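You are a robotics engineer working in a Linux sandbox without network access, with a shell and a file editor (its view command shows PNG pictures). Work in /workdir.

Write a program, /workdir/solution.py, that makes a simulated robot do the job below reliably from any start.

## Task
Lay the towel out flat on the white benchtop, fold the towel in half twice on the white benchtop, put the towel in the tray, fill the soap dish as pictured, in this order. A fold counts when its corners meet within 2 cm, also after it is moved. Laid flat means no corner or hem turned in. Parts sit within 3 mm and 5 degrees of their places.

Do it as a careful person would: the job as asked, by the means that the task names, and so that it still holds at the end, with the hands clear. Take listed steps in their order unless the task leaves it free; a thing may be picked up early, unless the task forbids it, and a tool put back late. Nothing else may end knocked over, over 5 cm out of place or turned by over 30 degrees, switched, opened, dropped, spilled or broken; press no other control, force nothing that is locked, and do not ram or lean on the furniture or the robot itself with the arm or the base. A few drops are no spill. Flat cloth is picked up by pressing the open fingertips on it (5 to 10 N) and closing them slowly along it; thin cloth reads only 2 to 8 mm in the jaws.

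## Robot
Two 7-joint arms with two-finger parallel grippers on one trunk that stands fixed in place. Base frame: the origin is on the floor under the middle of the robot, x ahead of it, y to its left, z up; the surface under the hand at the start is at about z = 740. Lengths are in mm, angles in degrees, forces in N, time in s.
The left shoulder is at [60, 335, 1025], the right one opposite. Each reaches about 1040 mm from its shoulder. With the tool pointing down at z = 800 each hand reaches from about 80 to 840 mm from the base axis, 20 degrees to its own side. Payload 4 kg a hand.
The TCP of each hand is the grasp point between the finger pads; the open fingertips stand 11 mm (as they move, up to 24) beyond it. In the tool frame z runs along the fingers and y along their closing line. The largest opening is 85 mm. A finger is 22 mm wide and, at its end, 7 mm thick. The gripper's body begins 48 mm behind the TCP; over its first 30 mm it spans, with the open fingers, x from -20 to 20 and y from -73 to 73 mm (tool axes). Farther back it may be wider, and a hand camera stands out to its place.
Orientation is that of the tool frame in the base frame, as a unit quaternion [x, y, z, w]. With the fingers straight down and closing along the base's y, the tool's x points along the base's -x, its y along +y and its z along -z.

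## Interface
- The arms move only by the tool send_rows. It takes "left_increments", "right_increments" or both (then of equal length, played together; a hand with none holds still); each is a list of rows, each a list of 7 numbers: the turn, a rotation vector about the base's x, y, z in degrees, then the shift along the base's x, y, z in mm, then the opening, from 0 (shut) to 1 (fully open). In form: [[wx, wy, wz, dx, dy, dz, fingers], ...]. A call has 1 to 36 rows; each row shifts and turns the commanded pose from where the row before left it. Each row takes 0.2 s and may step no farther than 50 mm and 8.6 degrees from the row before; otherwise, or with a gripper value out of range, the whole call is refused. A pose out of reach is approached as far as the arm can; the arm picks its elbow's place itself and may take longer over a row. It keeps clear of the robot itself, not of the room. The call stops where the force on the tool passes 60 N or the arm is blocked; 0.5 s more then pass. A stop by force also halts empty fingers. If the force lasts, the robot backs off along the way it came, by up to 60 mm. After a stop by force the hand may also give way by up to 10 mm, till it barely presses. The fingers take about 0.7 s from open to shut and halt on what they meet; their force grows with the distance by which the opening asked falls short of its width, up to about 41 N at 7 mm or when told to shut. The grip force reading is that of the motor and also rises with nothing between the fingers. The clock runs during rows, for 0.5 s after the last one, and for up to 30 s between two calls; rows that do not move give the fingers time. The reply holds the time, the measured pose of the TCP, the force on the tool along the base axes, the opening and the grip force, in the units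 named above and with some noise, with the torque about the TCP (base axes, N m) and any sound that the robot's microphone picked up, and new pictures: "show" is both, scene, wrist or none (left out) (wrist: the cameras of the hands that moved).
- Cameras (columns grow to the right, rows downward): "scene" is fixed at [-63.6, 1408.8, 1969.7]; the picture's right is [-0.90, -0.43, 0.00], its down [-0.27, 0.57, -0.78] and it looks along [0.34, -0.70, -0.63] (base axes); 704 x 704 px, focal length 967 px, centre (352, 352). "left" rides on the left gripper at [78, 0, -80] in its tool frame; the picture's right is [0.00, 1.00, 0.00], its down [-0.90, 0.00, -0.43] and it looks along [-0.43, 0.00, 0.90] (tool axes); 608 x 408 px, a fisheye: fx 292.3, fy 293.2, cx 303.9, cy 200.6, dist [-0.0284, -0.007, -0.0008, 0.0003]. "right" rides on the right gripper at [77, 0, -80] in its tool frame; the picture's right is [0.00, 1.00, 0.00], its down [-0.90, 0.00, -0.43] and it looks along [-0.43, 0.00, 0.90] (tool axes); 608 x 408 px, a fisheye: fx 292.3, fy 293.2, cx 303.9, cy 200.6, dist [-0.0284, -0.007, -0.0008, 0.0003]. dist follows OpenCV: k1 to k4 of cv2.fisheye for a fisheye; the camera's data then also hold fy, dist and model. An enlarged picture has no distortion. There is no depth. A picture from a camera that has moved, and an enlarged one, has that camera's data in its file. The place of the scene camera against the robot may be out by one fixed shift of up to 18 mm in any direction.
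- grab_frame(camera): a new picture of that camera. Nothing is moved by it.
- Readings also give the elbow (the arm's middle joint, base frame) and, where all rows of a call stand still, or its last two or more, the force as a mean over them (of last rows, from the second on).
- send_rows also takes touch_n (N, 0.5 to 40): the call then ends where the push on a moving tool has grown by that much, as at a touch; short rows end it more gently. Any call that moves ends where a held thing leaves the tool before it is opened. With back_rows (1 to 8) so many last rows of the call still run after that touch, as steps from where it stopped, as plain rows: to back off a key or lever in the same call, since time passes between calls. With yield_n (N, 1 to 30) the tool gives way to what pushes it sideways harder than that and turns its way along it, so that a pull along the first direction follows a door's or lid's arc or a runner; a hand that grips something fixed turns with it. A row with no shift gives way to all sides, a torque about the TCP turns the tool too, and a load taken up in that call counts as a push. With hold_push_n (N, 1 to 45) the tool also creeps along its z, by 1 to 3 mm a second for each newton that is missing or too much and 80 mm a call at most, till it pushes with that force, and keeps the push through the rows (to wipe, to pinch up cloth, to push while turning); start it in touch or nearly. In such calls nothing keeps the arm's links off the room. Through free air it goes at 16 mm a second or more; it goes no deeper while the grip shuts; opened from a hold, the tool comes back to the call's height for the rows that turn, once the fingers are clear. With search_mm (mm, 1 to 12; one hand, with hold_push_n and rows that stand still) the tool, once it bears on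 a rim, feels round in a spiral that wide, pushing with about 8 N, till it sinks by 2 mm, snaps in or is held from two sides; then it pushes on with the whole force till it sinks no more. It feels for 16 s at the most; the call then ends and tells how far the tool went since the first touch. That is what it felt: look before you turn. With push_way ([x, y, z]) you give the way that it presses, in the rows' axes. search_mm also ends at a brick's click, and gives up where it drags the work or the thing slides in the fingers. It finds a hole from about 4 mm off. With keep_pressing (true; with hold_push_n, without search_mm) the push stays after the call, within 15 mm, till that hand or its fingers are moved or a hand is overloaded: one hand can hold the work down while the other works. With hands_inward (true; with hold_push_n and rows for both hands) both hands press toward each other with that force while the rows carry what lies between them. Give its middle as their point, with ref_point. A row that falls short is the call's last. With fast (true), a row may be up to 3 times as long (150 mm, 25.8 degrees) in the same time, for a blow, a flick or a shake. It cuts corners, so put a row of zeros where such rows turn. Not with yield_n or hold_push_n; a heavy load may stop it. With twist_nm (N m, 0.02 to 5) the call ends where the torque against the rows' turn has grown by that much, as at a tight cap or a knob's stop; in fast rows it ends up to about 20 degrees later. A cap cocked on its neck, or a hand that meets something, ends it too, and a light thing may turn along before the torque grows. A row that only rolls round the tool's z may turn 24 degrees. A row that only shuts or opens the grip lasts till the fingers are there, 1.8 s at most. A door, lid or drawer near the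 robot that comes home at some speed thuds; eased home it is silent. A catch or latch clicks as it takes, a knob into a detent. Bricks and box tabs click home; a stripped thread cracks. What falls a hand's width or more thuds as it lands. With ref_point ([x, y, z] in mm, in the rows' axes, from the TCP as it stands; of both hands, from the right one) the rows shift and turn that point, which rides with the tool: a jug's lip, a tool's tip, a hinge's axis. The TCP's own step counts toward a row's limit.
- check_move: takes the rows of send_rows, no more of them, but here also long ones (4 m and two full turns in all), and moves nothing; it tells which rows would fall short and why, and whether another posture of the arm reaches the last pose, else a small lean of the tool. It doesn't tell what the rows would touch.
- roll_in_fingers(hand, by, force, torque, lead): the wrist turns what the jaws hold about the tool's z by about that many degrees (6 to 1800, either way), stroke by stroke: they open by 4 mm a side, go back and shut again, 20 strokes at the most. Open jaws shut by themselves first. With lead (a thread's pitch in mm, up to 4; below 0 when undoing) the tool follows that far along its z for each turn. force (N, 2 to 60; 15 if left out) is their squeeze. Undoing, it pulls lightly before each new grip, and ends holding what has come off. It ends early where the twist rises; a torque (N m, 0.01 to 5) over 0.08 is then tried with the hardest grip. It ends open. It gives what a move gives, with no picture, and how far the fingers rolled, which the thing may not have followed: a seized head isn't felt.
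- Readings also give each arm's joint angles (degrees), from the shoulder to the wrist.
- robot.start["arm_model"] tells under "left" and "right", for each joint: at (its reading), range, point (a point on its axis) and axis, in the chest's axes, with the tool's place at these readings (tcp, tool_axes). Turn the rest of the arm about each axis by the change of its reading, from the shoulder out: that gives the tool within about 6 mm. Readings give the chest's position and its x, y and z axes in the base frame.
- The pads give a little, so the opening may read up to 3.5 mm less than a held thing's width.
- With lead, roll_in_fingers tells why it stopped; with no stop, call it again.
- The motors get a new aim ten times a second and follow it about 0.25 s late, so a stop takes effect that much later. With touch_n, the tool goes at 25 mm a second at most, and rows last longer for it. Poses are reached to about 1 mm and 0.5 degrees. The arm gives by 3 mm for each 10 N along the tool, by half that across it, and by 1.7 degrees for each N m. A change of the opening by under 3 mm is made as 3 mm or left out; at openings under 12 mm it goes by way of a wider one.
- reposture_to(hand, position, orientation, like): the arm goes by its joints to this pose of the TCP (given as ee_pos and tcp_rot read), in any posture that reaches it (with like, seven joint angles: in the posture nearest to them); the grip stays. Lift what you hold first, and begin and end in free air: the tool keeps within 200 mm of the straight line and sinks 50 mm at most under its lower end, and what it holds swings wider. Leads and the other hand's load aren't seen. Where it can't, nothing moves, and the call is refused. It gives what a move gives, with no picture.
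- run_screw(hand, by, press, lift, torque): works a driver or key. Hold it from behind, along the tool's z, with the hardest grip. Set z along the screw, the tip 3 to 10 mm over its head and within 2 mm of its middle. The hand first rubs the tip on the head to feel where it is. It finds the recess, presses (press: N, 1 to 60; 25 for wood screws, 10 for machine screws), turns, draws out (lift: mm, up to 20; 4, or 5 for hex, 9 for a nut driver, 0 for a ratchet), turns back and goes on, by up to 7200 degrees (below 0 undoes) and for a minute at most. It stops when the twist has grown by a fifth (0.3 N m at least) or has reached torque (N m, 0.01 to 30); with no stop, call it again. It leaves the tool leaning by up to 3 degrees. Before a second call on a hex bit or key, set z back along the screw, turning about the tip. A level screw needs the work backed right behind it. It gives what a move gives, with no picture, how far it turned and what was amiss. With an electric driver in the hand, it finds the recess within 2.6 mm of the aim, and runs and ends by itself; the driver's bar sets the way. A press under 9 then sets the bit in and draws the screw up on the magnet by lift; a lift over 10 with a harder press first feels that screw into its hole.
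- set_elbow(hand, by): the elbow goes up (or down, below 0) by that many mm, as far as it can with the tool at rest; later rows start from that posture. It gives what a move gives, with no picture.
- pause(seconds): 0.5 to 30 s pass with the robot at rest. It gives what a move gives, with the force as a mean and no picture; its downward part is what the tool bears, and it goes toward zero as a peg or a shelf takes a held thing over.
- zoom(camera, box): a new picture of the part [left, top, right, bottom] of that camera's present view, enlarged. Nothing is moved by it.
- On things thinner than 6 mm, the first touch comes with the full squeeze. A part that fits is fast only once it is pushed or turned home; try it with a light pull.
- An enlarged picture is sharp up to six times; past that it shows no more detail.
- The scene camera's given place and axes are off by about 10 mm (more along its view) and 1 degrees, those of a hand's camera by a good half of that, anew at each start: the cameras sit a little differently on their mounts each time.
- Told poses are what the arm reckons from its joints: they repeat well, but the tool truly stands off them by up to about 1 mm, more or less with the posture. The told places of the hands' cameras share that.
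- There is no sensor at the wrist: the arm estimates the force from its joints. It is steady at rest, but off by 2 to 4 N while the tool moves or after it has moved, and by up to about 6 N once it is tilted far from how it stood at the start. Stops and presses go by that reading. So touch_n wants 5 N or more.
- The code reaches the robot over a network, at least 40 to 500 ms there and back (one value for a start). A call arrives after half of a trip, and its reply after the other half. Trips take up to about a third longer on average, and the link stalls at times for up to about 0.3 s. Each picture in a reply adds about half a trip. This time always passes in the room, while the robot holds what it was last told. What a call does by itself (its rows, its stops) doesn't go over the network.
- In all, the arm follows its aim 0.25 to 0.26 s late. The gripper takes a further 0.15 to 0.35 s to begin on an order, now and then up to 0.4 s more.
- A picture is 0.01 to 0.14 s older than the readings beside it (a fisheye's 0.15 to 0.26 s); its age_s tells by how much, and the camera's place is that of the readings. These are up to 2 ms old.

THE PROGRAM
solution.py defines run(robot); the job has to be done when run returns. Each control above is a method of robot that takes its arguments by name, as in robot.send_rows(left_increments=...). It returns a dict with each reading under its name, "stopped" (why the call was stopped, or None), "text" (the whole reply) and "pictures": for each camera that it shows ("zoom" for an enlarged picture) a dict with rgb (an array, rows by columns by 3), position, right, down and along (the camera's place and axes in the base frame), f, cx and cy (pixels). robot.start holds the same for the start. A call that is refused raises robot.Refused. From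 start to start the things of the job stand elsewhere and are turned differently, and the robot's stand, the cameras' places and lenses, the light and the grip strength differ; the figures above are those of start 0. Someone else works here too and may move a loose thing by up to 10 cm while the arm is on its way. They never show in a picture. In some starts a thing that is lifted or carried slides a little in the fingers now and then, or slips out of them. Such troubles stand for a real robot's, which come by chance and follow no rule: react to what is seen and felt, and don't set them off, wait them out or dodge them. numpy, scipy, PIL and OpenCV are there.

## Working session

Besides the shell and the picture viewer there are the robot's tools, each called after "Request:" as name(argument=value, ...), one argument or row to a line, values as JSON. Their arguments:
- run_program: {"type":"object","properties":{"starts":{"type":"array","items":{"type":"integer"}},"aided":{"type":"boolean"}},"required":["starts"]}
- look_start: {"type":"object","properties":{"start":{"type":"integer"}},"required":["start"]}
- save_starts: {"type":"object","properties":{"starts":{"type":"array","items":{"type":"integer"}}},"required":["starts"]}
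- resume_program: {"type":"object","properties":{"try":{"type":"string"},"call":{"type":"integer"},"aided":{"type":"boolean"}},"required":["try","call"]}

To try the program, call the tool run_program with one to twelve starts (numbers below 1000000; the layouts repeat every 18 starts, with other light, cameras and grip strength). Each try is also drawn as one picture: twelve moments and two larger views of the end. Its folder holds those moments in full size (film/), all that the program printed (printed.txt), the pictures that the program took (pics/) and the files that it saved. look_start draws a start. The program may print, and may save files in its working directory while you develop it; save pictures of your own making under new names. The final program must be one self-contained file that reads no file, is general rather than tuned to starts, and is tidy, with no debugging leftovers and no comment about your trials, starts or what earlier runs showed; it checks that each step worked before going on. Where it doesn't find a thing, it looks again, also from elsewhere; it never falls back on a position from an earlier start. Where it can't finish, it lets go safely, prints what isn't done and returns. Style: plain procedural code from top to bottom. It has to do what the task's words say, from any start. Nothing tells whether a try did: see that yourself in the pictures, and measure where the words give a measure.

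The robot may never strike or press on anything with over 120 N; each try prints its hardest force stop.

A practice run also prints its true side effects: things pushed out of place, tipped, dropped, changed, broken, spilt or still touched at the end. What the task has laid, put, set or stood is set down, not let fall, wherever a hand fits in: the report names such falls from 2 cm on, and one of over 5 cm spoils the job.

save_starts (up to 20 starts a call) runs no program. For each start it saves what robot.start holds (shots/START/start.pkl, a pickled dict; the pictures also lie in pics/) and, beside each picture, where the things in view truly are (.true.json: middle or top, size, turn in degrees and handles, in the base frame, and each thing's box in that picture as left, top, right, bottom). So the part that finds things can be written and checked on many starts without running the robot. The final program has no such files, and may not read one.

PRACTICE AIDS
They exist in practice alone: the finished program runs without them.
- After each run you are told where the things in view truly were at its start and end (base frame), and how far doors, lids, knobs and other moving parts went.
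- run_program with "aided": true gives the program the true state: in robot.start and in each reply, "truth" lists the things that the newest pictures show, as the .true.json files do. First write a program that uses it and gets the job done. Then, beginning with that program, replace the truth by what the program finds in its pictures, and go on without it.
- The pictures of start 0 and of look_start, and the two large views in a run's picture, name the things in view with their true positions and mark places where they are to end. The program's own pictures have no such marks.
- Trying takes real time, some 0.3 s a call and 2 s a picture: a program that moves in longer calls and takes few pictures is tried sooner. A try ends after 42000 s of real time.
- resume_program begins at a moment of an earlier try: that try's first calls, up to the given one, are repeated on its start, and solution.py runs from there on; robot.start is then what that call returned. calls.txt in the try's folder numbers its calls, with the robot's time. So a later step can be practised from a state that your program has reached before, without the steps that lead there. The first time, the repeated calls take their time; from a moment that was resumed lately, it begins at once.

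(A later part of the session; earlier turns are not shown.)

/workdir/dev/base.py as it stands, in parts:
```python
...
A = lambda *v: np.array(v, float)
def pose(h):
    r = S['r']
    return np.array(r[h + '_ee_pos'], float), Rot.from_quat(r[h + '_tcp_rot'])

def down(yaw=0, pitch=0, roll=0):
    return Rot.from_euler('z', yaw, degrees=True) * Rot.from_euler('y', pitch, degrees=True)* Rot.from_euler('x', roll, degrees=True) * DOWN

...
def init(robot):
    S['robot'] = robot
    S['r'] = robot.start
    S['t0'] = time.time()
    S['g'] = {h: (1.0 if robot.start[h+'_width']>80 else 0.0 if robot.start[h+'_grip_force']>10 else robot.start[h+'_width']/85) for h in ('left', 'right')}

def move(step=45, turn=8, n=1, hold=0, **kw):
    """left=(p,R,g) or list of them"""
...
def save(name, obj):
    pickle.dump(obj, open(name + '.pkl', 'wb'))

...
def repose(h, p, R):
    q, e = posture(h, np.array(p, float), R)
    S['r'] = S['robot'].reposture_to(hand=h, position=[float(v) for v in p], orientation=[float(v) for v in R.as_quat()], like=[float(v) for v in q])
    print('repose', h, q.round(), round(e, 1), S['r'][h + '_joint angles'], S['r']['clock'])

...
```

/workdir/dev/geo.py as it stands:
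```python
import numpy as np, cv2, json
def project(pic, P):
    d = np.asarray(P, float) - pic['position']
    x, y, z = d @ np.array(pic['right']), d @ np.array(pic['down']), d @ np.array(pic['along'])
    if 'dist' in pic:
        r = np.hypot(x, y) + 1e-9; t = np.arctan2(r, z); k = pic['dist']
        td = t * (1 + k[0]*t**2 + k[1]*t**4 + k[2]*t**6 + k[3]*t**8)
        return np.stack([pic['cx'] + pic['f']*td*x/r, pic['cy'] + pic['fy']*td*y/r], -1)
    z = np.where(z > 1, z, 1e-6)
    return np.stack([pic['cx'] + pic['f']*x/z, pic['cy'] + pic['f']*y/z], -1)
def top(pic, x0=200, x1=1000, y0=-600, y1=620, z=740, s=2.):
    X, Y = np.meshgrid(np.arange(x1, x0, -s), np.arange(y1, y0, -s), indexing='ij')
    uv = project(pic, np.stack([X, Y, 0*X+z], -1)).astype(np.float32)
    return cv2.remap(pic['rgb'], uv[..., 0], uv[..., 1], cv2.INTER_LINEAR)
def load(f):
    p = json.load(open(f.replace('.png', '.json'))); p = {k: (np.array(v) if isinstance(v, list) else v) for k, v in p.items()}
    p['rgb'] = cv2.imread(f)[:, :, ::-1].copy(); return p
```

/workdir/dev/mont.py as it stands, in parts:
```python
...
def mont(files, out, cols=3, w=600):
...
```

View /workdir/view/a.png

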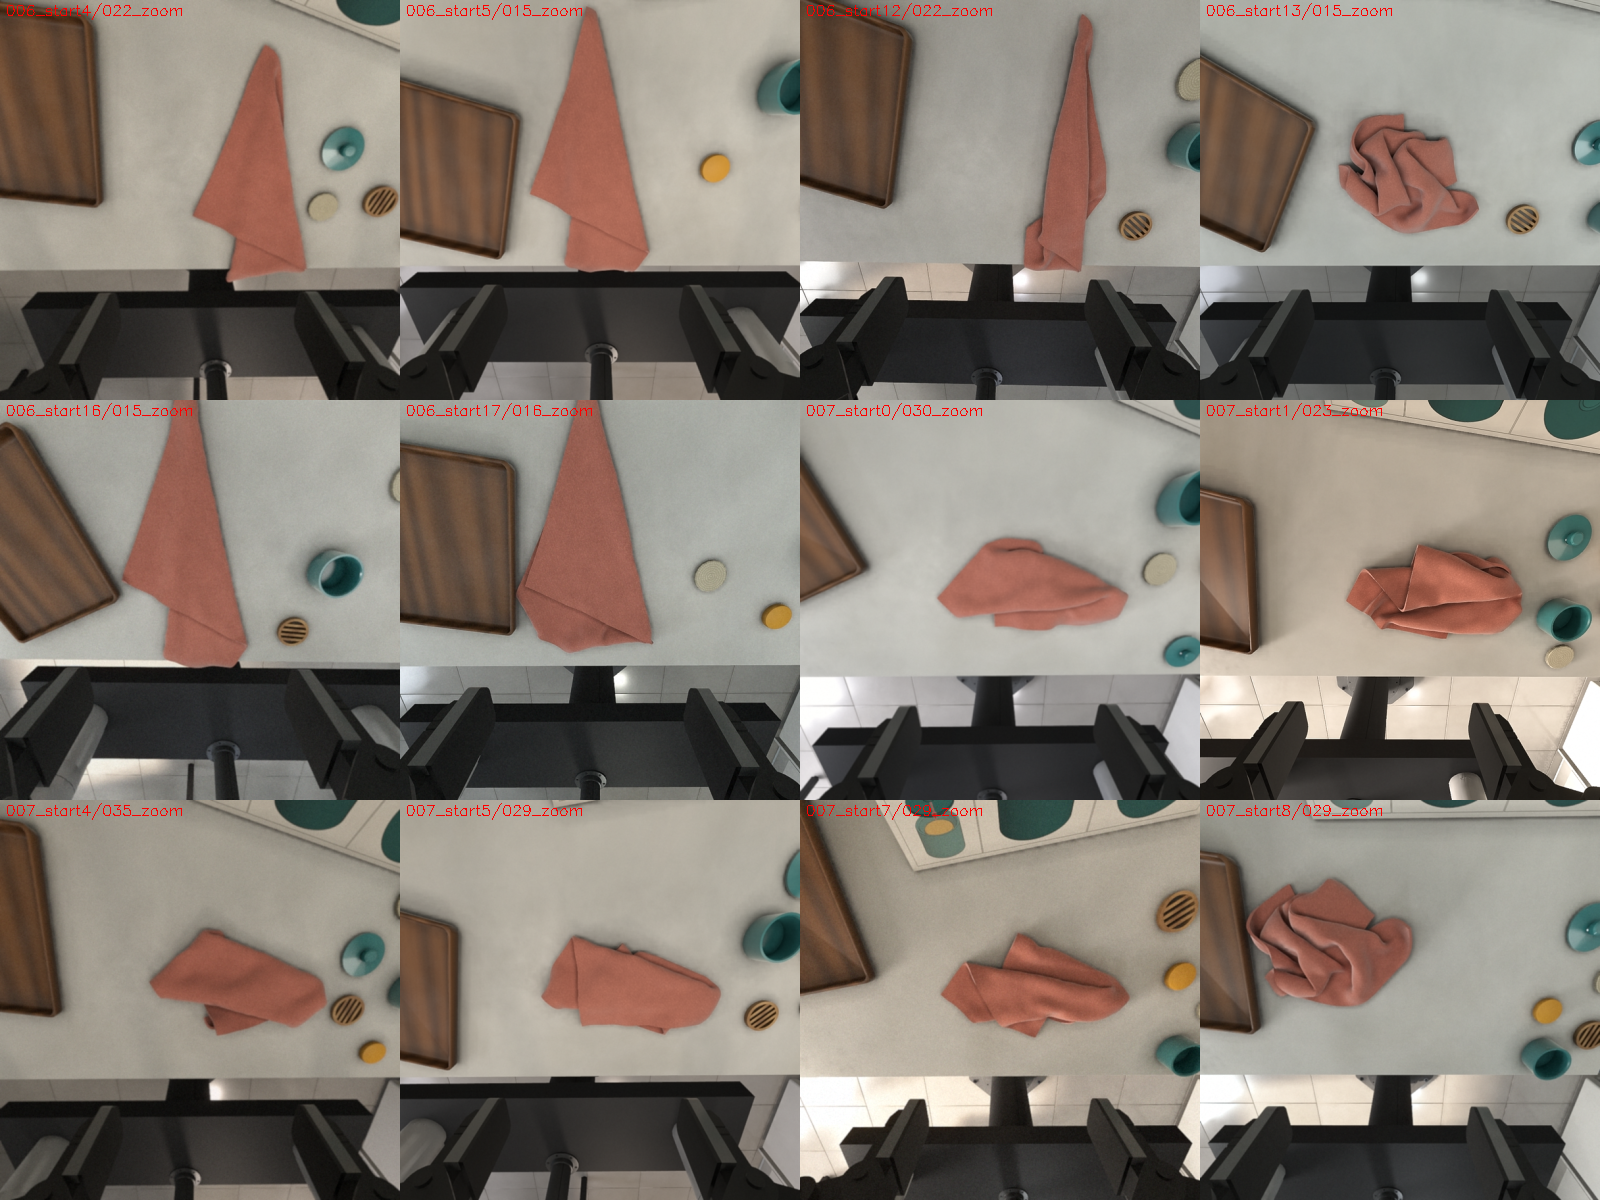

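View /workdir/view/b.png

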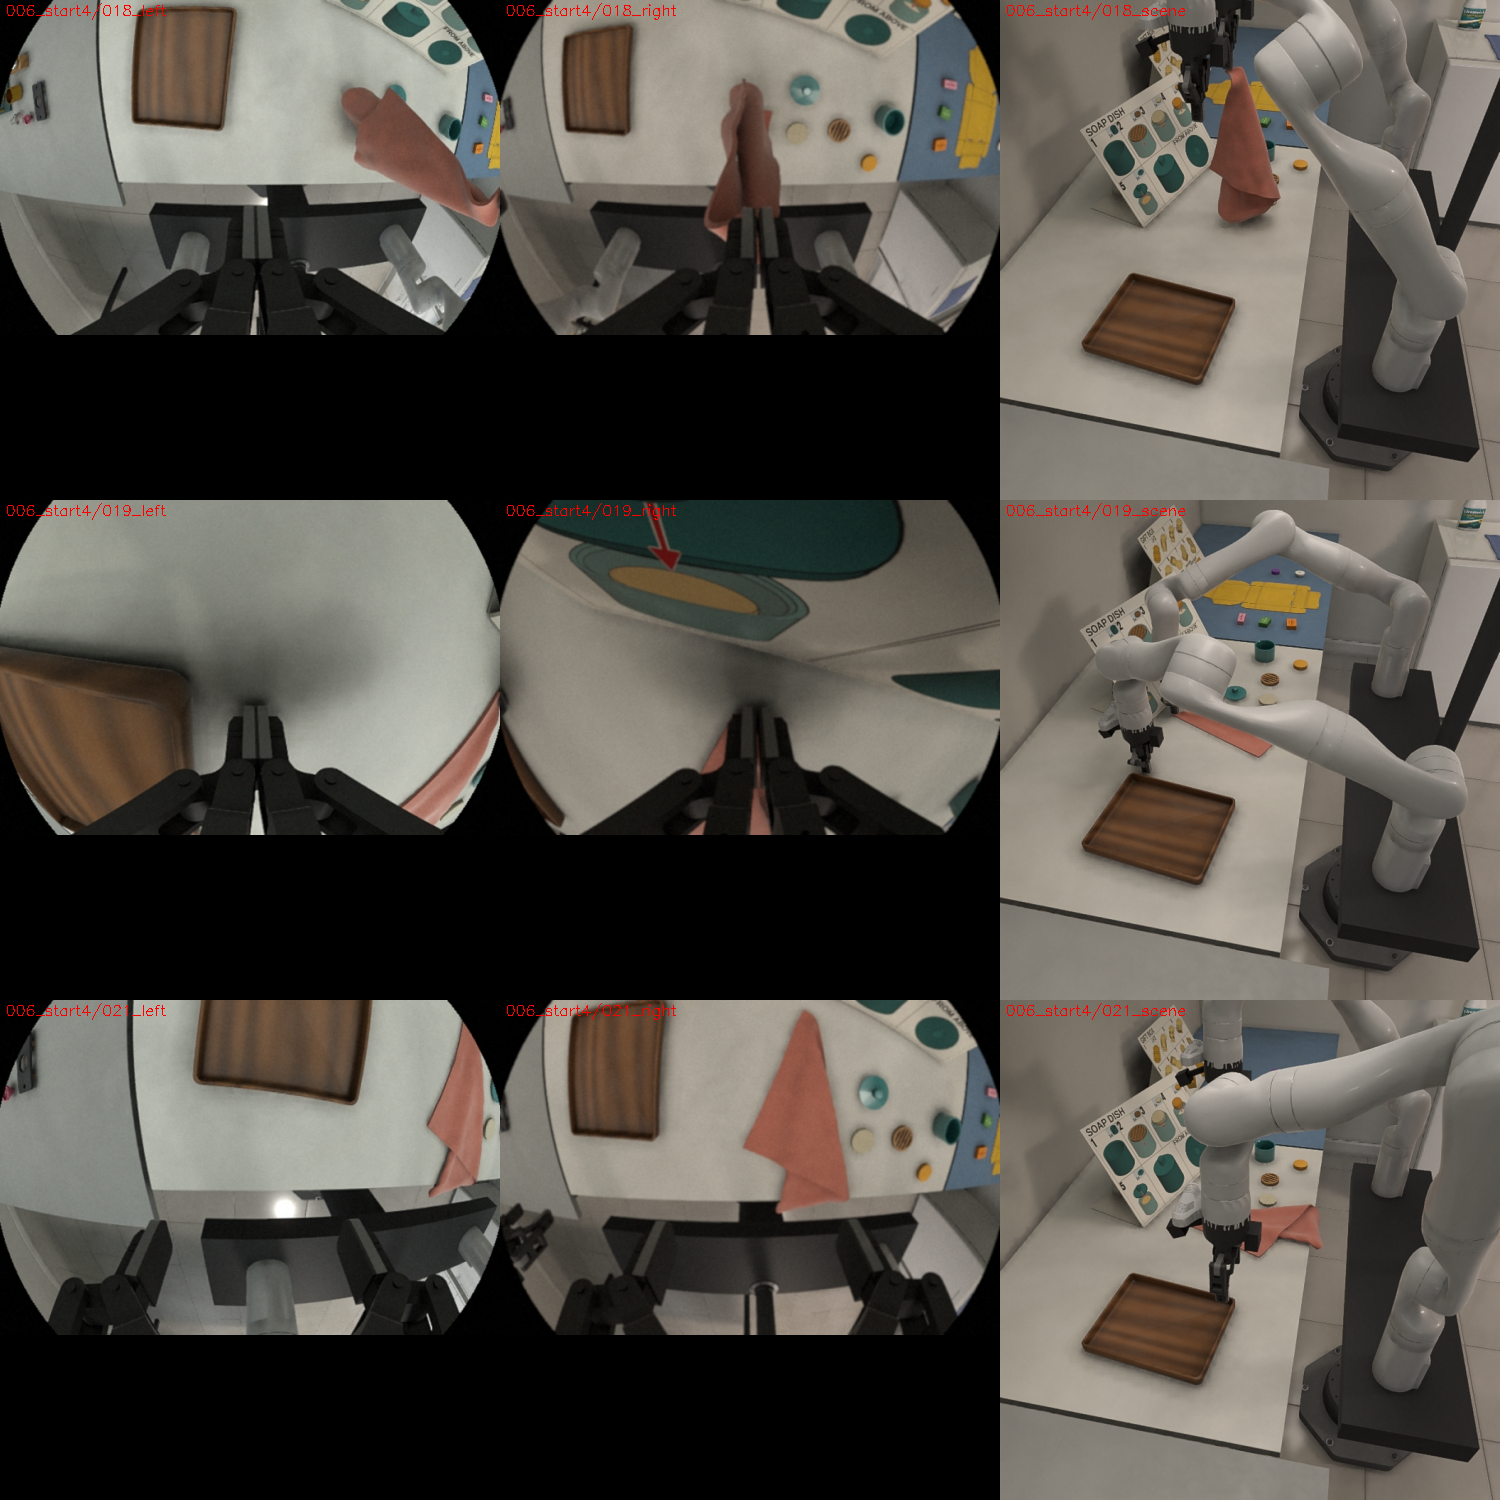

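```bash
cd /workdir; cat > dev/e5.py <<'EOF'
def aim(pic, P, r):
    d = np.array(P, float) - pic['position']
    x, y, z = d @ np.array(pic['right']), d @ np.array(pic['down']), d @ np.array(pic['along'])
    q = np.hypot(x, y) + 1e-9; t = np.arctan2(q, z); k = pic['dist']
    td = t * (1 + k[0]*t**2 + k[1]*t**4)
    u, v = pic['cx'] + pic['f']*td*x/q, pic['cy'] + pic['fy']*td*y/q
    h = max(35, r * pic['f'] / np.linalg.norm(d))
    return [int(max(0, u - h)), int(max(0, v - h)), int(min(608, u + h)), int(min(408, v + h))]

def run(robot):
    init(robot)
    T = {t['name']: t for t in robot.start['truth']}
    log = []
    def shot(tag, names, boxes=()):
        move(right=(None, None, None), hold=1)
        pic = robot.grab_frame(camera='right')['pictures']['right']
        log.append((tag, None, pose('right')[0], pose('right')[1].as_quat(), pic))
        for b in boxes:
            log.append((tag, 'box', pose('right')[0], pose('right')[1].as_quat(), robot.zoom(camera='right', box=b)['pictures']['zoom']))
        for n in names:
            try: log.append((tag, n, pose('right')[0], pose('right')[1].as_quat(), robot.zoom(camera='right', box=aim(pic, T[n]['centre'], 70))['pictures']['zoom']))
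            except Exception as e: pass
    repose('left', [260, 560, 1130], down(180))
    L = Rot.from_euler('y', -13, degrees=True) * down(180)
    repose('right', [450, -80, 1240], L)
    shot('first', [], [[152, 0, 456, 304]])
    edge = T['white benchtop']['top'][0] - 370; m = T['towel']['centre']; s = np.array(T['round soap']['centre'])
    names = ['round soap', 'drain grid', 'loofah pad', 'soap dish', 'dish lid']
    move(right=([edge + 120, m[1] + 150, 1170], L, 1)); shot('tray', names[:1], [[152, 0, 456, 304]])
    move(right=([edge + 120, m[1] - 330, 1170], L, 1)); shot('parts', names, [[152, 0, 456, 304]])
    move(right=([edge + 120, s[1] - 200, 1100], L, 1)); shot('beyond', names[:2])
    for yaw in (270, 180, 90):
        p = A(s[0], s[1], 870)
        move(right=(p, down(yaw), 1)); shot('close%d' % yaw, names[:1])
    for n in names[1:]:
        move(right=(A(*T[n]['centre'][:2], 870), down(180), 1)); shot('over', [n])
    save('survey', (T, log))
EOF
cat dev/base.py dev/e5.py | sed "s/^    print('repose'.*$//" > solution.py
```

```text
(no output)
```

Request:
run_program(
  starts=[0,1,2,3,4,5,6,7,8,9,10,11],
  aided=true,
)

```text
start 0: the program ran to its end; ended at 78 s after 52 calls; force stops 0; side effects: none; picture: runs/008_start0/film.png
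truly, at the start (base frame, mm): towel middle [573.0, 41.0, 762.0], its own corners [[672.0, 36.0, 743.0], [551.0, -56.0, 743.0], [566.0, -57.0, 761.0], [598.0, 165.0, 743.0]], 28% lying open; white benchtop top [750.0, 60.0, 740.0], turned -90.0 degrees; wash tray top [683.0, 357.0, 746.0], turned -68.0 degrees; soap dish middle [700.0, -226.0, 765.0], turned -168.0 degrees; drain grid middle [556.0, -166.0, 746.0], turned -150.0 degrees; loofah pad middle [593.0, -311.0, 745.0], turned -32.0 degrees; round soap middle [602.0, -409.0, 748.0], turned -165.0 degrees; dish lid middle [429.0, -406.0, 754.0], turned 177.0 degrees; turmeric carton middle [500.0, -615.0, 749.0], turned -82.0 degrees
truly, at the end (base frame, mm): towel middle [573.0, 41.0, 762.0], its own corners [[672.0, 36.0, 743.0], [551.0, -56.0, 743.0], [566.0, -57.0, 761.0], [598.0, 165.0, 743.0]], 28% lying open; white benchtop top [750.0, 60.0, 740.0], turned -90.0 degrees; wash tray top [683.0, 357.0, 746.0], turned -68.0 degrees; soap dish middle [700.0, -226.0, 765.0], turned -168.0 degrees; drain grid middle [556.0, -166.0, 746.0], turned -150.0 degrees; loofah pad middle [593.0, -311.0, 745.0], turned -32.0 degrees; round soap middle [602.0, -409.0, 748.0], turned -165.0 degrees; dish lid middle [429.0, -406.0, 754.0], turned 177.0 degrees; turmeric carton middle [500.0, -615.0, 749.0], turned -82.0 degrees; peel carton middle [600.0, -610.0, 749.0], turned -100.0 degrees; rosewater carton middle [690.0, -615.0, 749.0], turned -86.0 degrees; gift box left front ear middle [490.0, -745.0, 741.0], turned to -0.0 degrees (shut 90.0, open 0.0); gift box left side middle [590.0, -744.0, 741.0], turned to -0.0 degrees (shut 90.0, open 0.0); gift box left back ear middle [688.0, -745.0, 741.0],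 turned to 0.0 degrees (shut 90.0, open 0.0)
truly, parts that move: gift box left front ear turns from 90 (shut) to 0 (open) degrees: -0 at the start, -0 to -0 on the way, -0 at the end; gift box left side turns from 90 (shut) to 0 (open) degrees: -0 at the start, -0 to -0 on the way, -0 at the end; gift box left back ear turns from 90 (shut) to 0 (open) degrees: 0 at the start, 0 to 0 on the way, 0 at the end; gift box front wall turns from 90 (shut) to 0 (open) degrees: -0 at the start, -0 to -0 on the way, -0 at the end; gift box wall top turns from 90 (shut) to 0 (open) degrees: -0 at the start, -0 to -0 on the way, -0 at the end; gift box left lid wing turns from 90 (shut) to 0 (open) degrees: 0 at the start, 0 to 0 on the way, 0 at the end
SHORT right 82   [50.3, 48.3, -14.6, 6.0, 25.1, 117.2, -46.1]

start 1: the program ran to its end; ended at 56 s after 52 calls; force stops 0; side effects: none; picture: runs/008_start1/film.png
truly, at the start (base frame, mm): towel middle [638.0, -118.0, 762.0], its own corners [[730.0, -81.0, 743.0], [652.0, -208.0, 743.0], [657.0, -240.0, 783.0], [617.0, 2.0, 743.0]], 29% lying open; white benchtop top [800.0, -90.0, 740.0], turned -90.0 degrees; wash tray top [644.0, 234.0, 746.0], turned -102.0 degrees; soap dish middle [564.0, -445.0, 765.0], turned 85.0 degrees; drain grid middle [585.0, -558.0, 746.0], turned 167.0 degrees; loofah pad middle [475.0, -479.0, 745.0], turned 103.0 degrees; round soap middle [538.0, -302.0, 748.0], turned -24.0 degrees; dish lid middle [702.0, -426.0, 754.0], turned -110.0 degrees; turmeric carton middle [550.0, -765.0, 749.0], turned -82.0 degrees; peel carton middle [650.0, -760.0, 749.0], turned -100.0 degrees; rosewater carton middle [740.0, -765.0, 749.0], turned -86.0 degrees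; tray middle [644.0, 234.0, 754.0], turned -102.0 degrees
truly, at the end (base frame, mm): towel middle [638.0, -118.0, 762.0], its own corners [[730.0, -81.0, 743.0], [652.0, -208.0, 743.0], [657.0, -240.0, 783.0], [617.0, 2.0, 743.0]], 29% lying open; white benchtop top [800.0, -90.0, 740.0], turned -90.0 degrees; wash tray top [644.0, 234.0, 746.0], turned -102.0 degrees; soap dish middle [564.0, -445.0, 765.0], turned 85.0 degrees; drain grid middle [585.0, -558.0, 746.0], turned 167.0 degrees; loofah pad middle [475.0, -479.0, 745.0], turned 103.0 degrees; round soap middle [538.0, -302.0, 748.0], turned -24.0 degrees; dish lid middle [702.0, -426.0, 754.0], turned -110.0 degrees; soap leaflet middle [935.0, -256.0, 873.0], turned -97.0 degrees; peel carton middle [650.0, -760.0, 749.0], turned -100.0 degrees; rosewater carton middle [740.0, -765.0, 749.0], turned -86.0 degrees; turmeric carton middle [550.0, -765.0, 749.0], turned -82.0 degrees
truly, parts that move: gift box left front ear turns from 90 (shut) to 0 (open) degrees: -0 at the start, -0 to -0 on the way, -0 at the end; gift box left side turns from 90 (shut) to 0 (open) degrees: -0 at the start, -0 to -0 on the way, -0 at the end; gift box left back ear turns from 90 (shut) to 0 (open) degrees: 0 at the start, 0 to 0 on the way, 0 at the end; gift box left lid wing turns from 90 (shut) to 0 (open) degrees: 0 at the start, 0 to 0 on the way, 0 at the end

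start 2: the program ran to its end; ended at 52 s after 52 calls; force stops 0; side effects: none; picture: runs/008_start2/film.png
truly, at the start (base frame, mm): towel middle [572.0, -6.0, 761.0], its own corners [[667.0, 21.0, 743.0], [579.0, -104.0, 743.0], [599.0, -100.0, 763.0], [563.0, 114.0, 743.0]], 28% lying open; white benchtop top [700.0, -40.0, 740.0], turned -90.0 degrees; wash tray top [537.0, 276.0, 746.0], turned -67.0 degrees; soap dish middle [557.0, -476.0, 765.0], turned -8.0 degrees; drain grid middle [571.0, -345.0, 746.0], turned -15.0 degrees; loofah pad middle [706.0, -421.0, 745.0], turned 107.0 degrees; round soap middle [469.0, -370.0, 748.0], turned -76.0 degrees; dish lid middle [672.0, -212.0, 754.0], turned -82.0 degrees; tray middle [537.0, 276.0, 754.0], turned -67.0 degrees; peel carton middle [550.0, -710.0, 749.0], turned -100.0 degrees; turmeric carton middle [450.0, -715.0, 749.0], turned -82.0 degrees; rosewater carton middle [640.0, -715.0, 749.0], turned -86.0 degrees; soap leaflet middle [928.0, -286.0, 873.0], turned -92.0 degrees
truly, at the end (base frame, mm): towel middle [572.0, -6.0, 761.0], its own corners [[667.0, 21.0, 743.0], [579.0, -104.0, 743.0], [599.0, -100.0, 763.0], [563.0, 114.0, 743.0]], 28% lying open; white benchtop top [700.0, -40.0, 740.0], turned -90.0 degrees; wash tray top [537.0, 276.0, 746.0], turned -67.0 degrees; soap dish middle [557.0, -476.0, 765.0], turned -8.0 degrees; drain grid middle [571.0, -345.0, 746.0], turned -15.0 degrees; loofah pad middle [706.0, -421.0, 745.0], turned 107.0 degrees; round soap middle [469.0, -370.0, 748.0], turned -76.0 degrees; dish lid middle [672.0, -212.0, 754.0], turned -82.0 degrees; soap leaflet middle [928.0, -286.0, 873.0], turned -92.0 degrees
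truly, parts that move: gift box left back ear turns from 90 (shut) to 0 (open) degrees: 0 at the start, 0 to 0 on the way, 0 at the end; gift box left side turns from 90 (shut) to 0 (open) degrees: -0 at the start, -0 to -0 on the way, -0 at the end; gift box left front ear turns from 90 (shut) to 0 (open) degrees: -0 at the start, -0 to -0 on the way, -0 at the end; gift box left lid wing turns from 90 (shut) to 0 (open) degrees: 0 at the start, 0 to 0 on the way, 0 at the end

start 3: the program ran to its end; ended at 54 s after 52 calls; force stops 0; side effects: none; picture: runs/008_start3/film.png
truly, at the start (base frame, mm): towel middle [570.0, 2.0, 762.0], its own corners [[670.0, 7.0, 743.0], [555.0, -94.0, 743.0], [570.0, -96.0, 765.0], [581.0, 116.0, 776.0]], 27% lying open; white benchtop top [750.0, -40.0, 740.0], turned -90.0 degrees; wash tray top [676.0, 229.0, 746.0], turned -82.0 degrees; soap dish middle [560.0, -292.0, 765.0], turned -167.0 degrees; drain grid middle [466.0, -234.0, 746.0], turned 11.0 degrees; loofah pad middle [623.0, -460.0, 745.0], turned -80.0 degrees; round soap middle [726.0, -305.0, 748.0], turned 103.0 degrees; dish lid middle [454.0, -419.0, 754.0], turned -148.0 degrees; turmeric carton middle [500.0, -715.0, 749.0], turned -82.0 degrees; tray middle [676.0, 229.0, 754.0], turned -82.0 degrees; peel carton middle [600.0, -710.0, 749.0], turned -100.0 degrees
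truly, at the end (base frame, mm): towel middle [570.0, 2.0, 762.0], its own corners [[670.0, 7.0, 743.0], [555.0, -94.0, 743.0], [570.0, -96.0, 765.0], [581.0, 116.0, 776.0]], 27% lying open; white benchtop top [750.0, -40.0, 740.0], turned -90.0 degrees; wash tray top [676.0, 229.0, 746.0], turned -82.0 degrees; soap dish middle [560.0, -292.0, 765.0], turned -167.0 degrees; drain grid middle [466.0, -234.0, 746.0], turned 11.0 degrees; loofah pad middle [623.0, -460.0, 745.0], turned -80.0 degrees; round soap middle [726.0, -305.0, 748.0], turned 103.0 degrees; dish lid middle [454.0, -419.0, 754.0], turned -148.0 degrees; turmeric carton middle [500.0, -715.0, 749.0], turned -82.0 degrees; peel carton middle [600.0, -710.0, 749.0], turned -100.0 degrees; rosewater carton middle [690.0, -715.0, 749.0], turned -86.0 degrees; gift box left front ear middle [490.0, -845.0, 741.0], turned to -0.0 degrees (shut 90.0, open 0.0)
truly, parts that move: gift box left side turns from 90 (shut) to 0 (open) degrees: -0 at the start, -0 to -0 on the way, -0 at the end; gift box left back ear turns from 90 (shut) to 0 (open) degrees: 0 at the start, 0 to 0 on the way, 0 at the end; gift box left front ear turns from 90 (shut) to 0 (open) degrees: -0 at the start, -0 to -0 on the way, -0 at the end; gift box left lid wing turns from 90 (shut) to 0 (open) degrees: 0 at the start, 0 to 0 on the way, 0 at the end
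SHORT right 31   [50.7, 51.2, -14.3, 2.1, 25.2, 117.6, -45.0]

start 4: the program ran to its end; ended at 72 s after 52 calls; force stops 0; side effects: none; picture: runs/008_start4/film.png
truly, at the start (base frame, mm): towel middle [469.0, 37.0, 762.0], its own corners [[564.0, 60.0, 743.0], [471.0, -60.0, 743.0], [497.0, -56.0, 761.0], [462.0, 155.0, 743.0]], 27% lying open; white benchtop top [650.0, 10.0, 740.0], turned -90.0 degrees; wash tray top [570.0, 315.0, 746.0], turned -97.0 degrees; soap dish middle [462.0, -431.0, 765.0], turned -179.0 degrees; drain grid middle [423.0, -299.0, 746.0], turned -110.0 degrees; loofah pad middle [412.0, -194.0, 745.0], turned -118.0 degrees; round soap middle [337.0, -400.0, 748.0], turned -180.0 degrees; dish lid middle [516.0, -206.0, 754.0], turned -80.0 degrees; peel carton middle [500.0, -660.0, 749.0], turned -100.0 degrees; rosewater carton middle [590.0, -665.0, 749.0], turned -86.0 degrees; turmeric carton middle [400.0, -665.0, 749.0], turned -82.0 degrees; soap leaflet middle [764.0, -229.0, 873.0], turned -107.0 degrees; tray middle [570.0, 315.0, 754.0], turned -97.0 degrees
truly, at the end (base frame, mm): towel middle [469.0, 37.0, 762.0], its own corners [[564.0, 60.0, 743.0], [471.0, -60.0, 743.0], [497.0, -56.0, 761.0], [462.0, 155.0, 743.0]], 27% lying open; white benchtop top [650.0, 10.0, 740.0], turned -90.0 degrees; wash tray top [570.0, 315.0, 746.0], turned -97.0 degrees; soap dish middle [462.0, -431.0, 765.0], turned -179.0 degrees; drain grid middle [423.0, -299.0, 746.0], turned -110.0 degrees; loofah pad middle [412.0, -194.0, 745.0], turned -118.0 degrees; round soap middle [337.0, -400.0, 748.0], turned -180.0 degrees; dish lid middle [516.0, -206.0, 754.0], turned -80.0 degrees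; soap leaflet middle [764.0, -229.0, 873.0], turned -107.0 degrees
truly, parts that move: gift box left front ear turns from 90 (shut) to 0 (open) degrees: -0 at the start, -0 to -0 on the way, -0 at the end; gift box left side turns from 90 (shut) to 0 (open) degrees: -0 at the start, -0 to -0 on the way, -0 at the end; gift box left back ear turns from 90 (shut) to 0 (open) degrees: 0 at the start, 0 to 0 on the way, 0 at the end

start 5: the program ran to its end; ended at 50 s after 52 calls; force stops 0; side effects: none; picture: runs/008_start5/film.png
truly, at the start (base frame, mm): towel middle [444.0, 3.0, 761.0], its own corners [[529.0, 51.0, 743.0], [480.0, -93.0, 743.0], [486.0, -85.0, 765.0], [405.0, 118.0, 743.0]], 28% lying open; white benchtop top [600.0, -40.0, 740.0], turned -90.0 degrees; wash tray top [413.0, 274.0, 746.0], turned -105.0 degrees; soap dish middle [549.0, -282.0, 765.0], turned 89.0 degrees; drain grid middle [359.0, -417.0, 746.0], turned 43.0 degrees; loofah pad middle [379.0, -518.0, 745.0], turned 179.0 degrees; round soap middle [430.0, -201.0, 748.0], turned -87.0 degrees; dish lid middle [588.0, -427.0, 754.0], turned 133.0 degrees; tray middle [413.0, 274.0, 754.0], turned -105.0 degrees; soap leaflet middle [785.0, -239.0, 873.0], turned -83.0 degrees; rosewater carton middle [540.0, -715.0, 749.0], turned -86.0 degrees; peel carton middle [450.0, -710.0, 749.0], turned -100.0 degrees
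truly, at the end (base frame, mm): towel middle [444.0, 3.0, 761.0], its own corners [[529.0, 51.0, 743.0], [480.0, -93.0, 743.0], [486.0, -85.0, 765.0], [405.0, 118.0, 743.0]], 28% lying open; white benchtop top [600.0, -40.0, 740.0], turned -90.0 degrees; wash tray top [413.0, 274.0, 746.0], turned -105.0 degrees; soap dish middle [549.0, -282.0, 765.0], turned 89.0 degrees; drain grid middle [359.0, -417.0, 746.0], turned 43.0 degrees; loofah pad middle [379.0, -518.0, 745.0], turned 179.0 degrees; round soap middle [430.0, -201.0, 748.0], turned -87.0 degrees; dish lid middle [588.0, -427.0, 754.0], turned 133.0 degrees; soap leaflet middle [785.0, -239.0, 873.0], turned -83.0 degrees; rosewater carton middle [540.0, -715.0, 749.0], turned -86.0 degrees; peel carton middle [450.0, -710.0, 749.0], turned -100.0 degrees; turmeric carton middle [350.0, -715.0, 749.0], turned -82.0 degrees; gift box left back ear middle [538.0, -845.0, 741.0], turned to 0.0 degrees (shut 90.0, open 0.0); gift box left lid wing middle [634.0, -855.0, 741.0], turned to 0.0 degrees (shut 90.0, open 0.0)
truly, parts that move: gift box left front ear turns from 90 (shut) to 0 (open) degrees: -0 at the start, -0 to -0 on the way, -0 at the end; gift box left side turns from 90 (shut) to 0 (open) degrees: -0 at the start, -0 to -0 on the way, -0 at the end; gift box left back ear turns from 90 (shut) to 0 (open) degrees: 0 at the start, 0 to 0 on the way, 0 at the end; gift box left lid wing turns from 90 (shut) to 0 (open) degrees: 0 at the start, 0 to 0 on the way, 0 at the end

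start 6: the program ran to its end; ended at 69 s after 52 calls; force stops 0; side effects: none; picture: runs/008_start6/film.png
truly, at the start (base frame, mm): towel middle [628.0, 61.0, 761.0], its own corners [[719.0, 104.0, 743.0], [655.0, -36.0, 743.0], [632.0, -87.0, 785.0], [596.0, 184.0, 743.0]], 32% lying open; white benchtop top [750.0, 10.0, 740.0], turned -90.0 degrees; wash tray top [618.0, 335.0, 746.0], turned -121.0 degrees; soap dish middle [649.0, -324.0, 765.0], turned 170.0 degrees; drain grid middle [617.0, -443.0, 746.0], turned 100.0 degrees; loofah pad middle [568.0, -223.0, 745.0], turned 173.0 degrees; round soap middle [499.0, -304.0, 748.0], turned 53.0 degrees; dish lid middle [769.0, -369.0, 754.0], turned 18.0 degrees; tray middle [618.0, 335.0, 754.0], turned -121.0 degrees
truly, at the end (base frame, mm): towel middle [628.0, 61.0, 761.0], its own corners [[719.0, 104.0, 743.0], [655.0, -36.0, 743.0], [632.0, -87.0, 785.0], [596.0, 184.0, 743.0]], 32% lying open; white benchtop top [750.0, 10.0, 740.0], turned -90.0 degrees; wash tray top [618.0, 335.0, 746.0], turned -121.0 degrees; soap dish middle [649.0, -324.0, 765.0], turned 170.0 degrees; drain grid middle [617.0, -443.0, 746.0], turned 100.0 degrees; loofah pad middle [568.0, -223.0, 745.0], turned 173.0 degrees; round soap middle [499.0, -304.0, 748.0], turned 53.0 degrees; dish lid middle [769.0, -369.0, 754.0], turned 18.0 degrees; soap leaflet middle [960.0, -162.0, 873.0], turned -85.0 degrees; rosewater carton middle [690.0, -665.0, 749.0], turned -86.0 degrees; peel carton middle [600.0, -660.0, 749.0], turned -100.0 degrees; turmeric carton middle [500.0, -665.0, 749.0], turned -82.0 degrees
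truly, parts that move: gift box left side turns from 90 (shut) to 0 (open) degrees: -0 at the start, -0 to -0 on the way, -0 at the end; gift box left back ear turns from 90 (shut) to 0 (open) degrees: 0 at the start, 0 to 0 on the way, 0 at the end; gift box left front ear turns from 90 (shut) to 0 (open) degrees: -0 at the start, -0 to -0 on the way, -0 at the end; gift box left lid wing turns from 90 (shut) to 0 (open) degrees: 0 at the start, 0 to 0 on the way, 0 at the end
SHORT right 104   [50.6, 48.7, -15.3, 4.2, 26.1, 118.6, -45.7]

start 7: the program ran to its end; ended at 62 s after 52 calls; force stops 0; side effects: none; picture: runs/008_start7/film.png
truly, at the start (base frame, mm): towel middle [538.0, 117.0, 762.0], its own corners [[626.0, 158.0, 743.0], [564.0, 17.0, 743.0], [577.0, 29.0, 763.0], [507.0, 236.0, 743.0]], 28% lying open; white benchtop top [750.0, 60.0, 740.0], turned -90.0 degrees; wash tray top [700.0, 394.0, 746.0], turned -80.0 degrees; soap dish middle [433.0, -331.0, 765.0], turned -60.0 degrees; drain grid middle [525.0, -172.0, 746.0], turned 33.0 degrees; loofah pad middle [432.0, -90.0, 745.0], turned -179.0 degrees; round soap middle [586.0, -292.0, 748.0], turned -96.0 degrees; dish lid middle [808.0, -345.0, 754.0], turned 30.0 degrees; turmeric carton middle [500.0, -615.0, 749.0], turned -82.0 degrees; peel carton middle [600.0, -610.0, 749.0], turned -100.0 degrees; rosewater carton middle [690.0, -615.0, 749.0], turned -86.0 degrees
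truly, at the end (base frame, mm): towel middle [538.0, 117.0, 762.0], its own corners [[626.0, 158.0, 743.0], [564.0, 17.0, 743.0], [577.0, 29.0, 763.0], [507.0, 236.0, 743.0]], 28% lying open; white benchtop top [750.0, 60.0, 740.0], turned -90.0 degrees; wash tray top [700.0, 394.0, 746.0], turned -80.0 degrees; soap dish middle [433.0, -331.0, 765.0], turned -60.0 degrees; drain grid middle [525.0, -172.0, 746.0], turned 33.0 degrees; loofah pad middle [432.0, -90.0, 745.0], turned -179.0 degrees; round soap middle [586.0, -292.0, 748.0], turned -96.0 degrees; dish lid middle [808.0, -345.0, 754.0], turned 30.0 degrees; rosewater carton middle [690.0, -615.0, 749.0], turned -86.0 degrees; soap leaflet middle [873.0, -28.0, 873.0], turned -82.0 degrees; peel carton middle [600.0, -610.0, 749.0], turned -100.0 degrees; turmeric carton middle [500.0, -615.0, 749.0], turned -82.0 degrees; gift box left lid wing middle [784.0, -755.0, 741.0], turned to 0.0 degrees (shut 90.0, open 0.0); gift box left back ear middle [688.0, -745.0, 741.0], turned to 0.0 degrees (shut 90.0, open 0.0)
truly, parts that move: gift box left front ear turns from 90 (shut) to 0 (open) degrees: -0 at the start, -0 to -0 on the way, -0 at the end; gift box left side turns from 90 (shut) to 0 (open) degrees: -0 at the start, -0 to -0 on the way, -0 at the end; gift box left lid wing turns from 90 (shut) to 0 (open) degrees: 0 at the start, 0 to 0 on the way, 0 at the end; gift box left back ear turns from 90 (shut) to 0 (open) degrees: 0 at the start, 0 to 0 on the way, 0 at the end
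SHORT right 167   [50.4, 46.9, -16.1, 6.4, 26.5, 118.5, -46.2]
SHORT right 27   [-1.1, 77.3, 6.9, 1.2, -6.8, 101.1, 1.3]

start 8: the program ran to its end; ended at 62 s after 52 calls; force stops 0; side effects: none; picture: runs/008_start8/film.png
truly, at the start (base frame, mm): towel middle [627.0, 94.0, 761.0], its own corners [[710.0, 154.0, 743.0], [662.0, 17.0, 743.0], [656.0, -52.0, 781.0], [583.0, 203.0, 743.0]], 32% lying open; white benchtop top [750.0, 60.0, 740.0], turned -90.0 degrees; wash tray top [628.0, 330.0, 746.0], turned -97.0 degrees; soap dish middle [550.0, -206.0, 765.0], turned -164.0 degrees; drain grid middle [468.0, -414.0, 746.0], turned 75.0 degrees; loofah pad middle [721.0, -208.0, 745.0], turned 13.0 degrees; round soap middle [518.0, -315.0, 748.0], turned 60.0 degrees; dish lid middle [656.0, -348.0, 754.0], turned -44.0 degrees; tray middle [628.0, 330.0, 754.0], turned -97.0 degrees; turmeric carton middle [500.0, -615.0, 749.0], turned -82.0 degrees
truly, at the end (base frame, mm): towel middle [627.0, 94.0, 761.0], its own corners [[710.0, 154.0, 743.0], [662.0, 17.0, 743.0], [656.0, -52.0, 781.0], [583.0, 203.0, 743.0]], 32% lying open; white benchtop top [750.0, 60.0, 740.0], turned -90.0 degrees; wash tray top [628.0, 330.0, 746.0], turned -97.0 degrees; soap dish middle [550.0, -206.0, 765.0], turned -164.0 degrees; drain grid middle [468.0, -414.0, 746.0], turned 75.0 degrees; loofah pad middle [721.0, -208.0, 745.0], turned 13.0 degrees; round soap middle [518.0, -315.0, 748.0], turned 60.0 degrees; dish lid middle [656.0, -348.0, 754.0], turned -44.0 degrees; peel carton middle [600.0, -610.0, 749.0], turned -100.0 degrees; rosewater carton middle [690.0, -615.0, 749.0], turned -86.0 degrees; soap leaflet middle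 [890.0, -127.0, 873.0], turned -90.0 degrees; turmeric carton middle [500.0, -615.0, 749.0], turned -82.0 degrees; gift box left back ear middle [688.0, -745.0, 741.0], turned to 0.0 degrees (shut 90.0, open 0.0); gift box left side middle [590.0, -744.0, 741.0], turned to -0.0 degrees (shut 90.0, open 0.0); gift box left lid wing middle [784.0, -755.0, 741.0], turned to 0.0 degrees (shut 90.0, open 0.0); gift box left front ear middle [490.0, -745.0, 741.0], turned to -0.0 degrees (shut 90.0, open 0.0)
truly, parts that move: gift box left front ear turns from 90 (shut) to 0 (open) degrees: -0 at the start, -0 to -0 on the way, -0 at the end; gift box left side turns from 90 (shut) to 0 (open) degrees: -0 at the start, -0 to -0 on the way, -0 at the end; gift box left back ear turns from 90 (shut) to 0 (open) degrees: 0 at the start, 0 to 0 on the way, 0 at the end; gift box left lid wing turns from 90 (shut) to 0 (open) degrees: 0 at the start, 0 to 0 on the way, 0 at the end
SHORT right 140   [51.4, 47.1, -0.6, 5.8, 12.3, 118.2, -45.4]

start 9: the program ran to its end; ended at 64 s after 52 calls; force stops 0; side effects: none; picture: runs/008_start9/film.png
truly, at the start (base frame, mm): towel middle [532.0, 142.0, 761.0], its own corners [[627.0, 171.0, 743.0], [537.0, 48.0, 743.0], [541.0, 39.0, 777.0], [523.0, 261.0, 743.0]], 28% lying open; white benchtop top [750.0, 110.0, 740.0], turned -90.0 degrees; wash tray top [634.0, 455.0, 746.0], turned -117.0 degrees; soap dish middle [430.0, -136.0, 765.0], turned 78.0 degrees; drain grid middle [479.0, -2.0, 746.0], turned 132.0 degrees; loofah pad middle [734.0, -177.0, 745.0], turned -62.0 degrees; round soap middle [481.0, -236.0, 748.0], turned 29.0 degrees; dish lid middle [599.0, -231.0, 754.0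], turned 110.0 degrees
truly, at the end (base frame, mm): towel middle [532.0, 142.0, 761.0], its own corners [[627.0, 171.0, 743.0], [537.0, 48.0, 743.0], [541.0, 39.0, 777.0], [523.0, 261.0, 743.0]], 28% lying open; white benchtop top [750.0, 110.0, 740.0], turned -90.0 degrees; wash tray top [634.0, 455.0, 746.0], turned -117.0 degrees; soap dish middle [430.0, -136.0, 765.0], turned 78.0 degrees; drain grid middle [479.0, -2.0, 746.0], turned 132.0 degrees; loofah pad middle [734.0, -177.0, 745.0], turned -62.0 degrees; round soap middle [481.0, -236.0, 748.0], turned 29.0 degrees; dish lid middle [599.0, -231.0, 754.0], turned 110.0 degrees; soap leaflet middle [937.0, -160.0, 873.0], turned -95.0 degrees; peel carton middle [600.0, -560.0, 749.0], turned -100.0 degrees; rosewater carton middle [690.0, -565.0, 749.0], turned -86.0 degrees; turmeric carton middle [500.0, -565.0, 749.0], turned -82.0 degrees
truly, parts that move: gift box left front ear turns from 90 (shut) to 0 (open) degrees: -0 at the start, -0 to -0 on the way, -0 at the end
SHORT right 190   [52.3, 46.0, 9.1, 7.0, 3.4, 118.0, -44.6]

start 10: the program ran to its end; ended at 59 s after 52 calls; force stops 0; side effects: none; picture: runs/008_start10/film.png
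truly, at the start (base frame, mm): towel middle [585.0, 63.0, 761.0], its own corners [[670.0, 107.0, 743.0], [614.0, -34.0, 743.0], [626.0, -21.0, 761.0], [547.0, 180.0, 743.0]], 28% lying open; white benchtop top [700.0, 60.0, 740.0], turned -90.0 degrees; wash tray top [538.0, 322.0, 746.0], turned -91.0 degrees; soap dish middle [629.0, -161.0, 765.0], turned -116.0 degrees; drain grid middle [469.0, -232.0, 746.0], turned 113.0 degrees; loofah pad middle [572.0, -299.0, 745.0], turned 134.0 degrees; round soap middle [486.0, -338.0, 748.0], turned -64.0 degrees; dish lid middle [412.0, -87.0, 754.0], turned -180.0 degrees; tray middle [538.0, 322.0, 754.0], turned -91.0 degrees
truly, at the end (base frame, mm): towel middle [585.0, 63.0, 761.0], its own corners [[670.0, 107.0, 743.0], [614.0, -34.0, 743.0], [626.0, -21.0, 761.0], [547.0, 180.0, 743.0]], 28% lying open; white benchtop top [700.0, 60.0, 740.0], turned -90.0 degrees; wash tray top [538.0, 322.0, 746.0], turned -91.0 degrees; soap dish middle [629.0, -161.0, 765.0], turned -116.0 degrees; drain grid middle [469.0, -232.0, 746.0], turned 113.0 degrees; loofah pad middle [572.0, -299.0, 745.0], turned 134.0 degrees; round soap middle [486.0, -338.0, 748.0], turned -64.0 degrees; dish lid middle [412.0, -87.0, 754.0], turned -180.0 degrees; tray middle [538.0, 322.0, 754.0], turned -91.0 degrees
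truly, parts that move: gift box left front ear turns from 90 (shut) to 0 (open) degrees: -0 at the start, -0 to -0 on the way, -0 at the end; gift box left side turns from 90 (shut) to 0 (open) degrees: -0 at the start, -0 to -0 on the way, -0 at the end
SHORT right 72   [55.6, 49.2, -4.3, 4.2, 16.3, 118.6, -49.2]

start 11: the program ran to its end; ended at 79 s after 52 calls; force stops 0; side effects: none; picture: runs/008_start11/film.png
truly, at the start (base frame, mm): towel middle [555.0, 72.0, 761.0], its own corners [[643.0, 117.0, 743.0], [581.0, -25.0, 743.0], [592.0, -16.0, 764.0], [519.0, 190.0, 743.0]], 28% lying open; white benchtop top [700.0, 60.0, 740.0], turned -90.0 degrees; wash tray top [580.0, 362.0, 746.0], turned -74.0 degrees; soap dish middle [647.0, -149.0, 765.0], turned -49.0 degrees; drain grid middle [446.0, -382.0, 746.0], turned 83.0 degrees; loofah pad middle [646.0, -265.0, 745.0], turned -111.0 degrees; round soap middle [506.0, -307.0, 748.0], turned 96.0 degrees; dish lid middle [531.0, -204.0, 754.0], turned -37.0 degrees; tray middle [580.0, 362.0, 754.0], turned -74.0 degrees
truly, at the end (base frame, mm): towel middle [555.0, 72.0, 761.0], its own corners [[643.0, 117.0, 743.0], [581.0, -25.0, 743.0], [592.0, -16.0, 764.0], [519.0, 190.0, 743.0]], 28% lying open; white benchtop top [700.0, 60.0, 740.0], turned -90.0 degrees; wash tray top [580.0, 362.0, 746.0], turned -74.0 degrees; soap dish middle [647.0, -149.0, 765.0], turned -49.0 degrees; drain grid middle [446.0, -382.0, 746.0], turned 83.0 degrees; loofah pad middle [646.0, -265.0, 745.0], turned -111.0 degrees; round soap middle [506.0, -307.0, 748.0], turned 96.0 degrees; dish lid middle [531.0, -204.0, 754.0], turned -37.0 degrees; soap leaflet middle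 [852.0, -96.0, 873.0], turned -99.0 degrees; peel carton middle [550.0, -610.0, 749.0], turned -100.0 degrees; turmeric carton middle [450.0, -615.0, 749.0], turned -82.0 degrees; rosewater carton middle [640.0, -615.0, 749.0], turned -86.0 degrees
truly, parts that move: gift box left front ear turns from 90 (shut) to 0 (open) degrees: -0 at the start, -0 to -0 on the way, -0 at the end; gift box left side turns from 90 (shut) to 0 (open) degrees: -0 at the start, -0 to -0 on the way, -0 at the end; gift box left back ear turns from 90 (shut) to 0 (open) degrees: 0 at the start, 0 to 0 on the way, 0 at the end
SHORT right 87   [54.3, 47.8, -16.4, 7.4, 26.9, 117.3, -50.4]
```

```bash
cd /workdir; cat > dev/v1.py <<'EOF'
import pickle, sys, numpy as np, cv2
sys.path.insert(0,'dev')
from geo import *; from mont import mont
ims=[]
for s in range(12):
    T,log=pickle.load(open(f'runs/008_start{s}/survey.pkl','rb'))
    pic=log[0][4]
    im=top(pic,150,1050,-750,650,s=2.6)[:,:,::-1].copy()
    cv2.putText(im,str(s),(5,20),0,.7,(0,0,255),2); ims.append(im)
mont(ims,'view/a.png',3,538)
T,log=pickle.load(open(f'runs/008_start4/survey.pkl','rb'))
mont([l[4]['rgb'][:,:,::-1].copy() for l in log if l[1]],'view/b.png',6,260)
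print([(l[0],l[1],l[4]['rgb'].shape) for l in log if l[1]])
print({k:v for k,v in log[1][4].items() if k!='rgb'})
EOF
python dev/v1.py
```

```text
[('first', 'box', (608, 608, 3)), ('tray', 'box', (608, 608, 3)), ('tray', 'round soap', (608, 608, 3)), ('parts', 'box', (608, 608, 3)), ('parts', 'round soap', (608, 608, 3)), ('parts', 'drain grid', (608, 608, 3)), ('parts', 'loofah pad', (608, 608, 3)), ('parts', 'soap dish', (608, 608, 3)), ('parts', 'dish lid', (608, 608, 3)), ('beyond', 'round soap', (608, 608, 3)), ('beyond', 'drain grid', (608, 608, 3)), ('close270', 'round soap', (608, 608, 3)), ('close180', 'round soap', (608, 608, 3)), ('close90', 'round soap', (608, 608, 3)), ('over', 'drain grid', (608, 608, 3)), ('over', 'loofah pad', (608, 608, 3)), ('over', 'soap dish', (608, 608, 3)), ('over', 'dish lid', (608, 608, 3))]
{'position': array([ 507. ,  -80.1, 1336. ]), 'right': array([-1.8e-03, -1.0e+00,  2.0e-04]), 'down': array([-0.9756,  0.0019,  0.2194]), 'along': array([-2.193e-01,  2.000e-04, -9.756e-01]), 'f': 412.8, 'cx': 303.6, 'cy': 418.2, 'age_s': 0.238}
```

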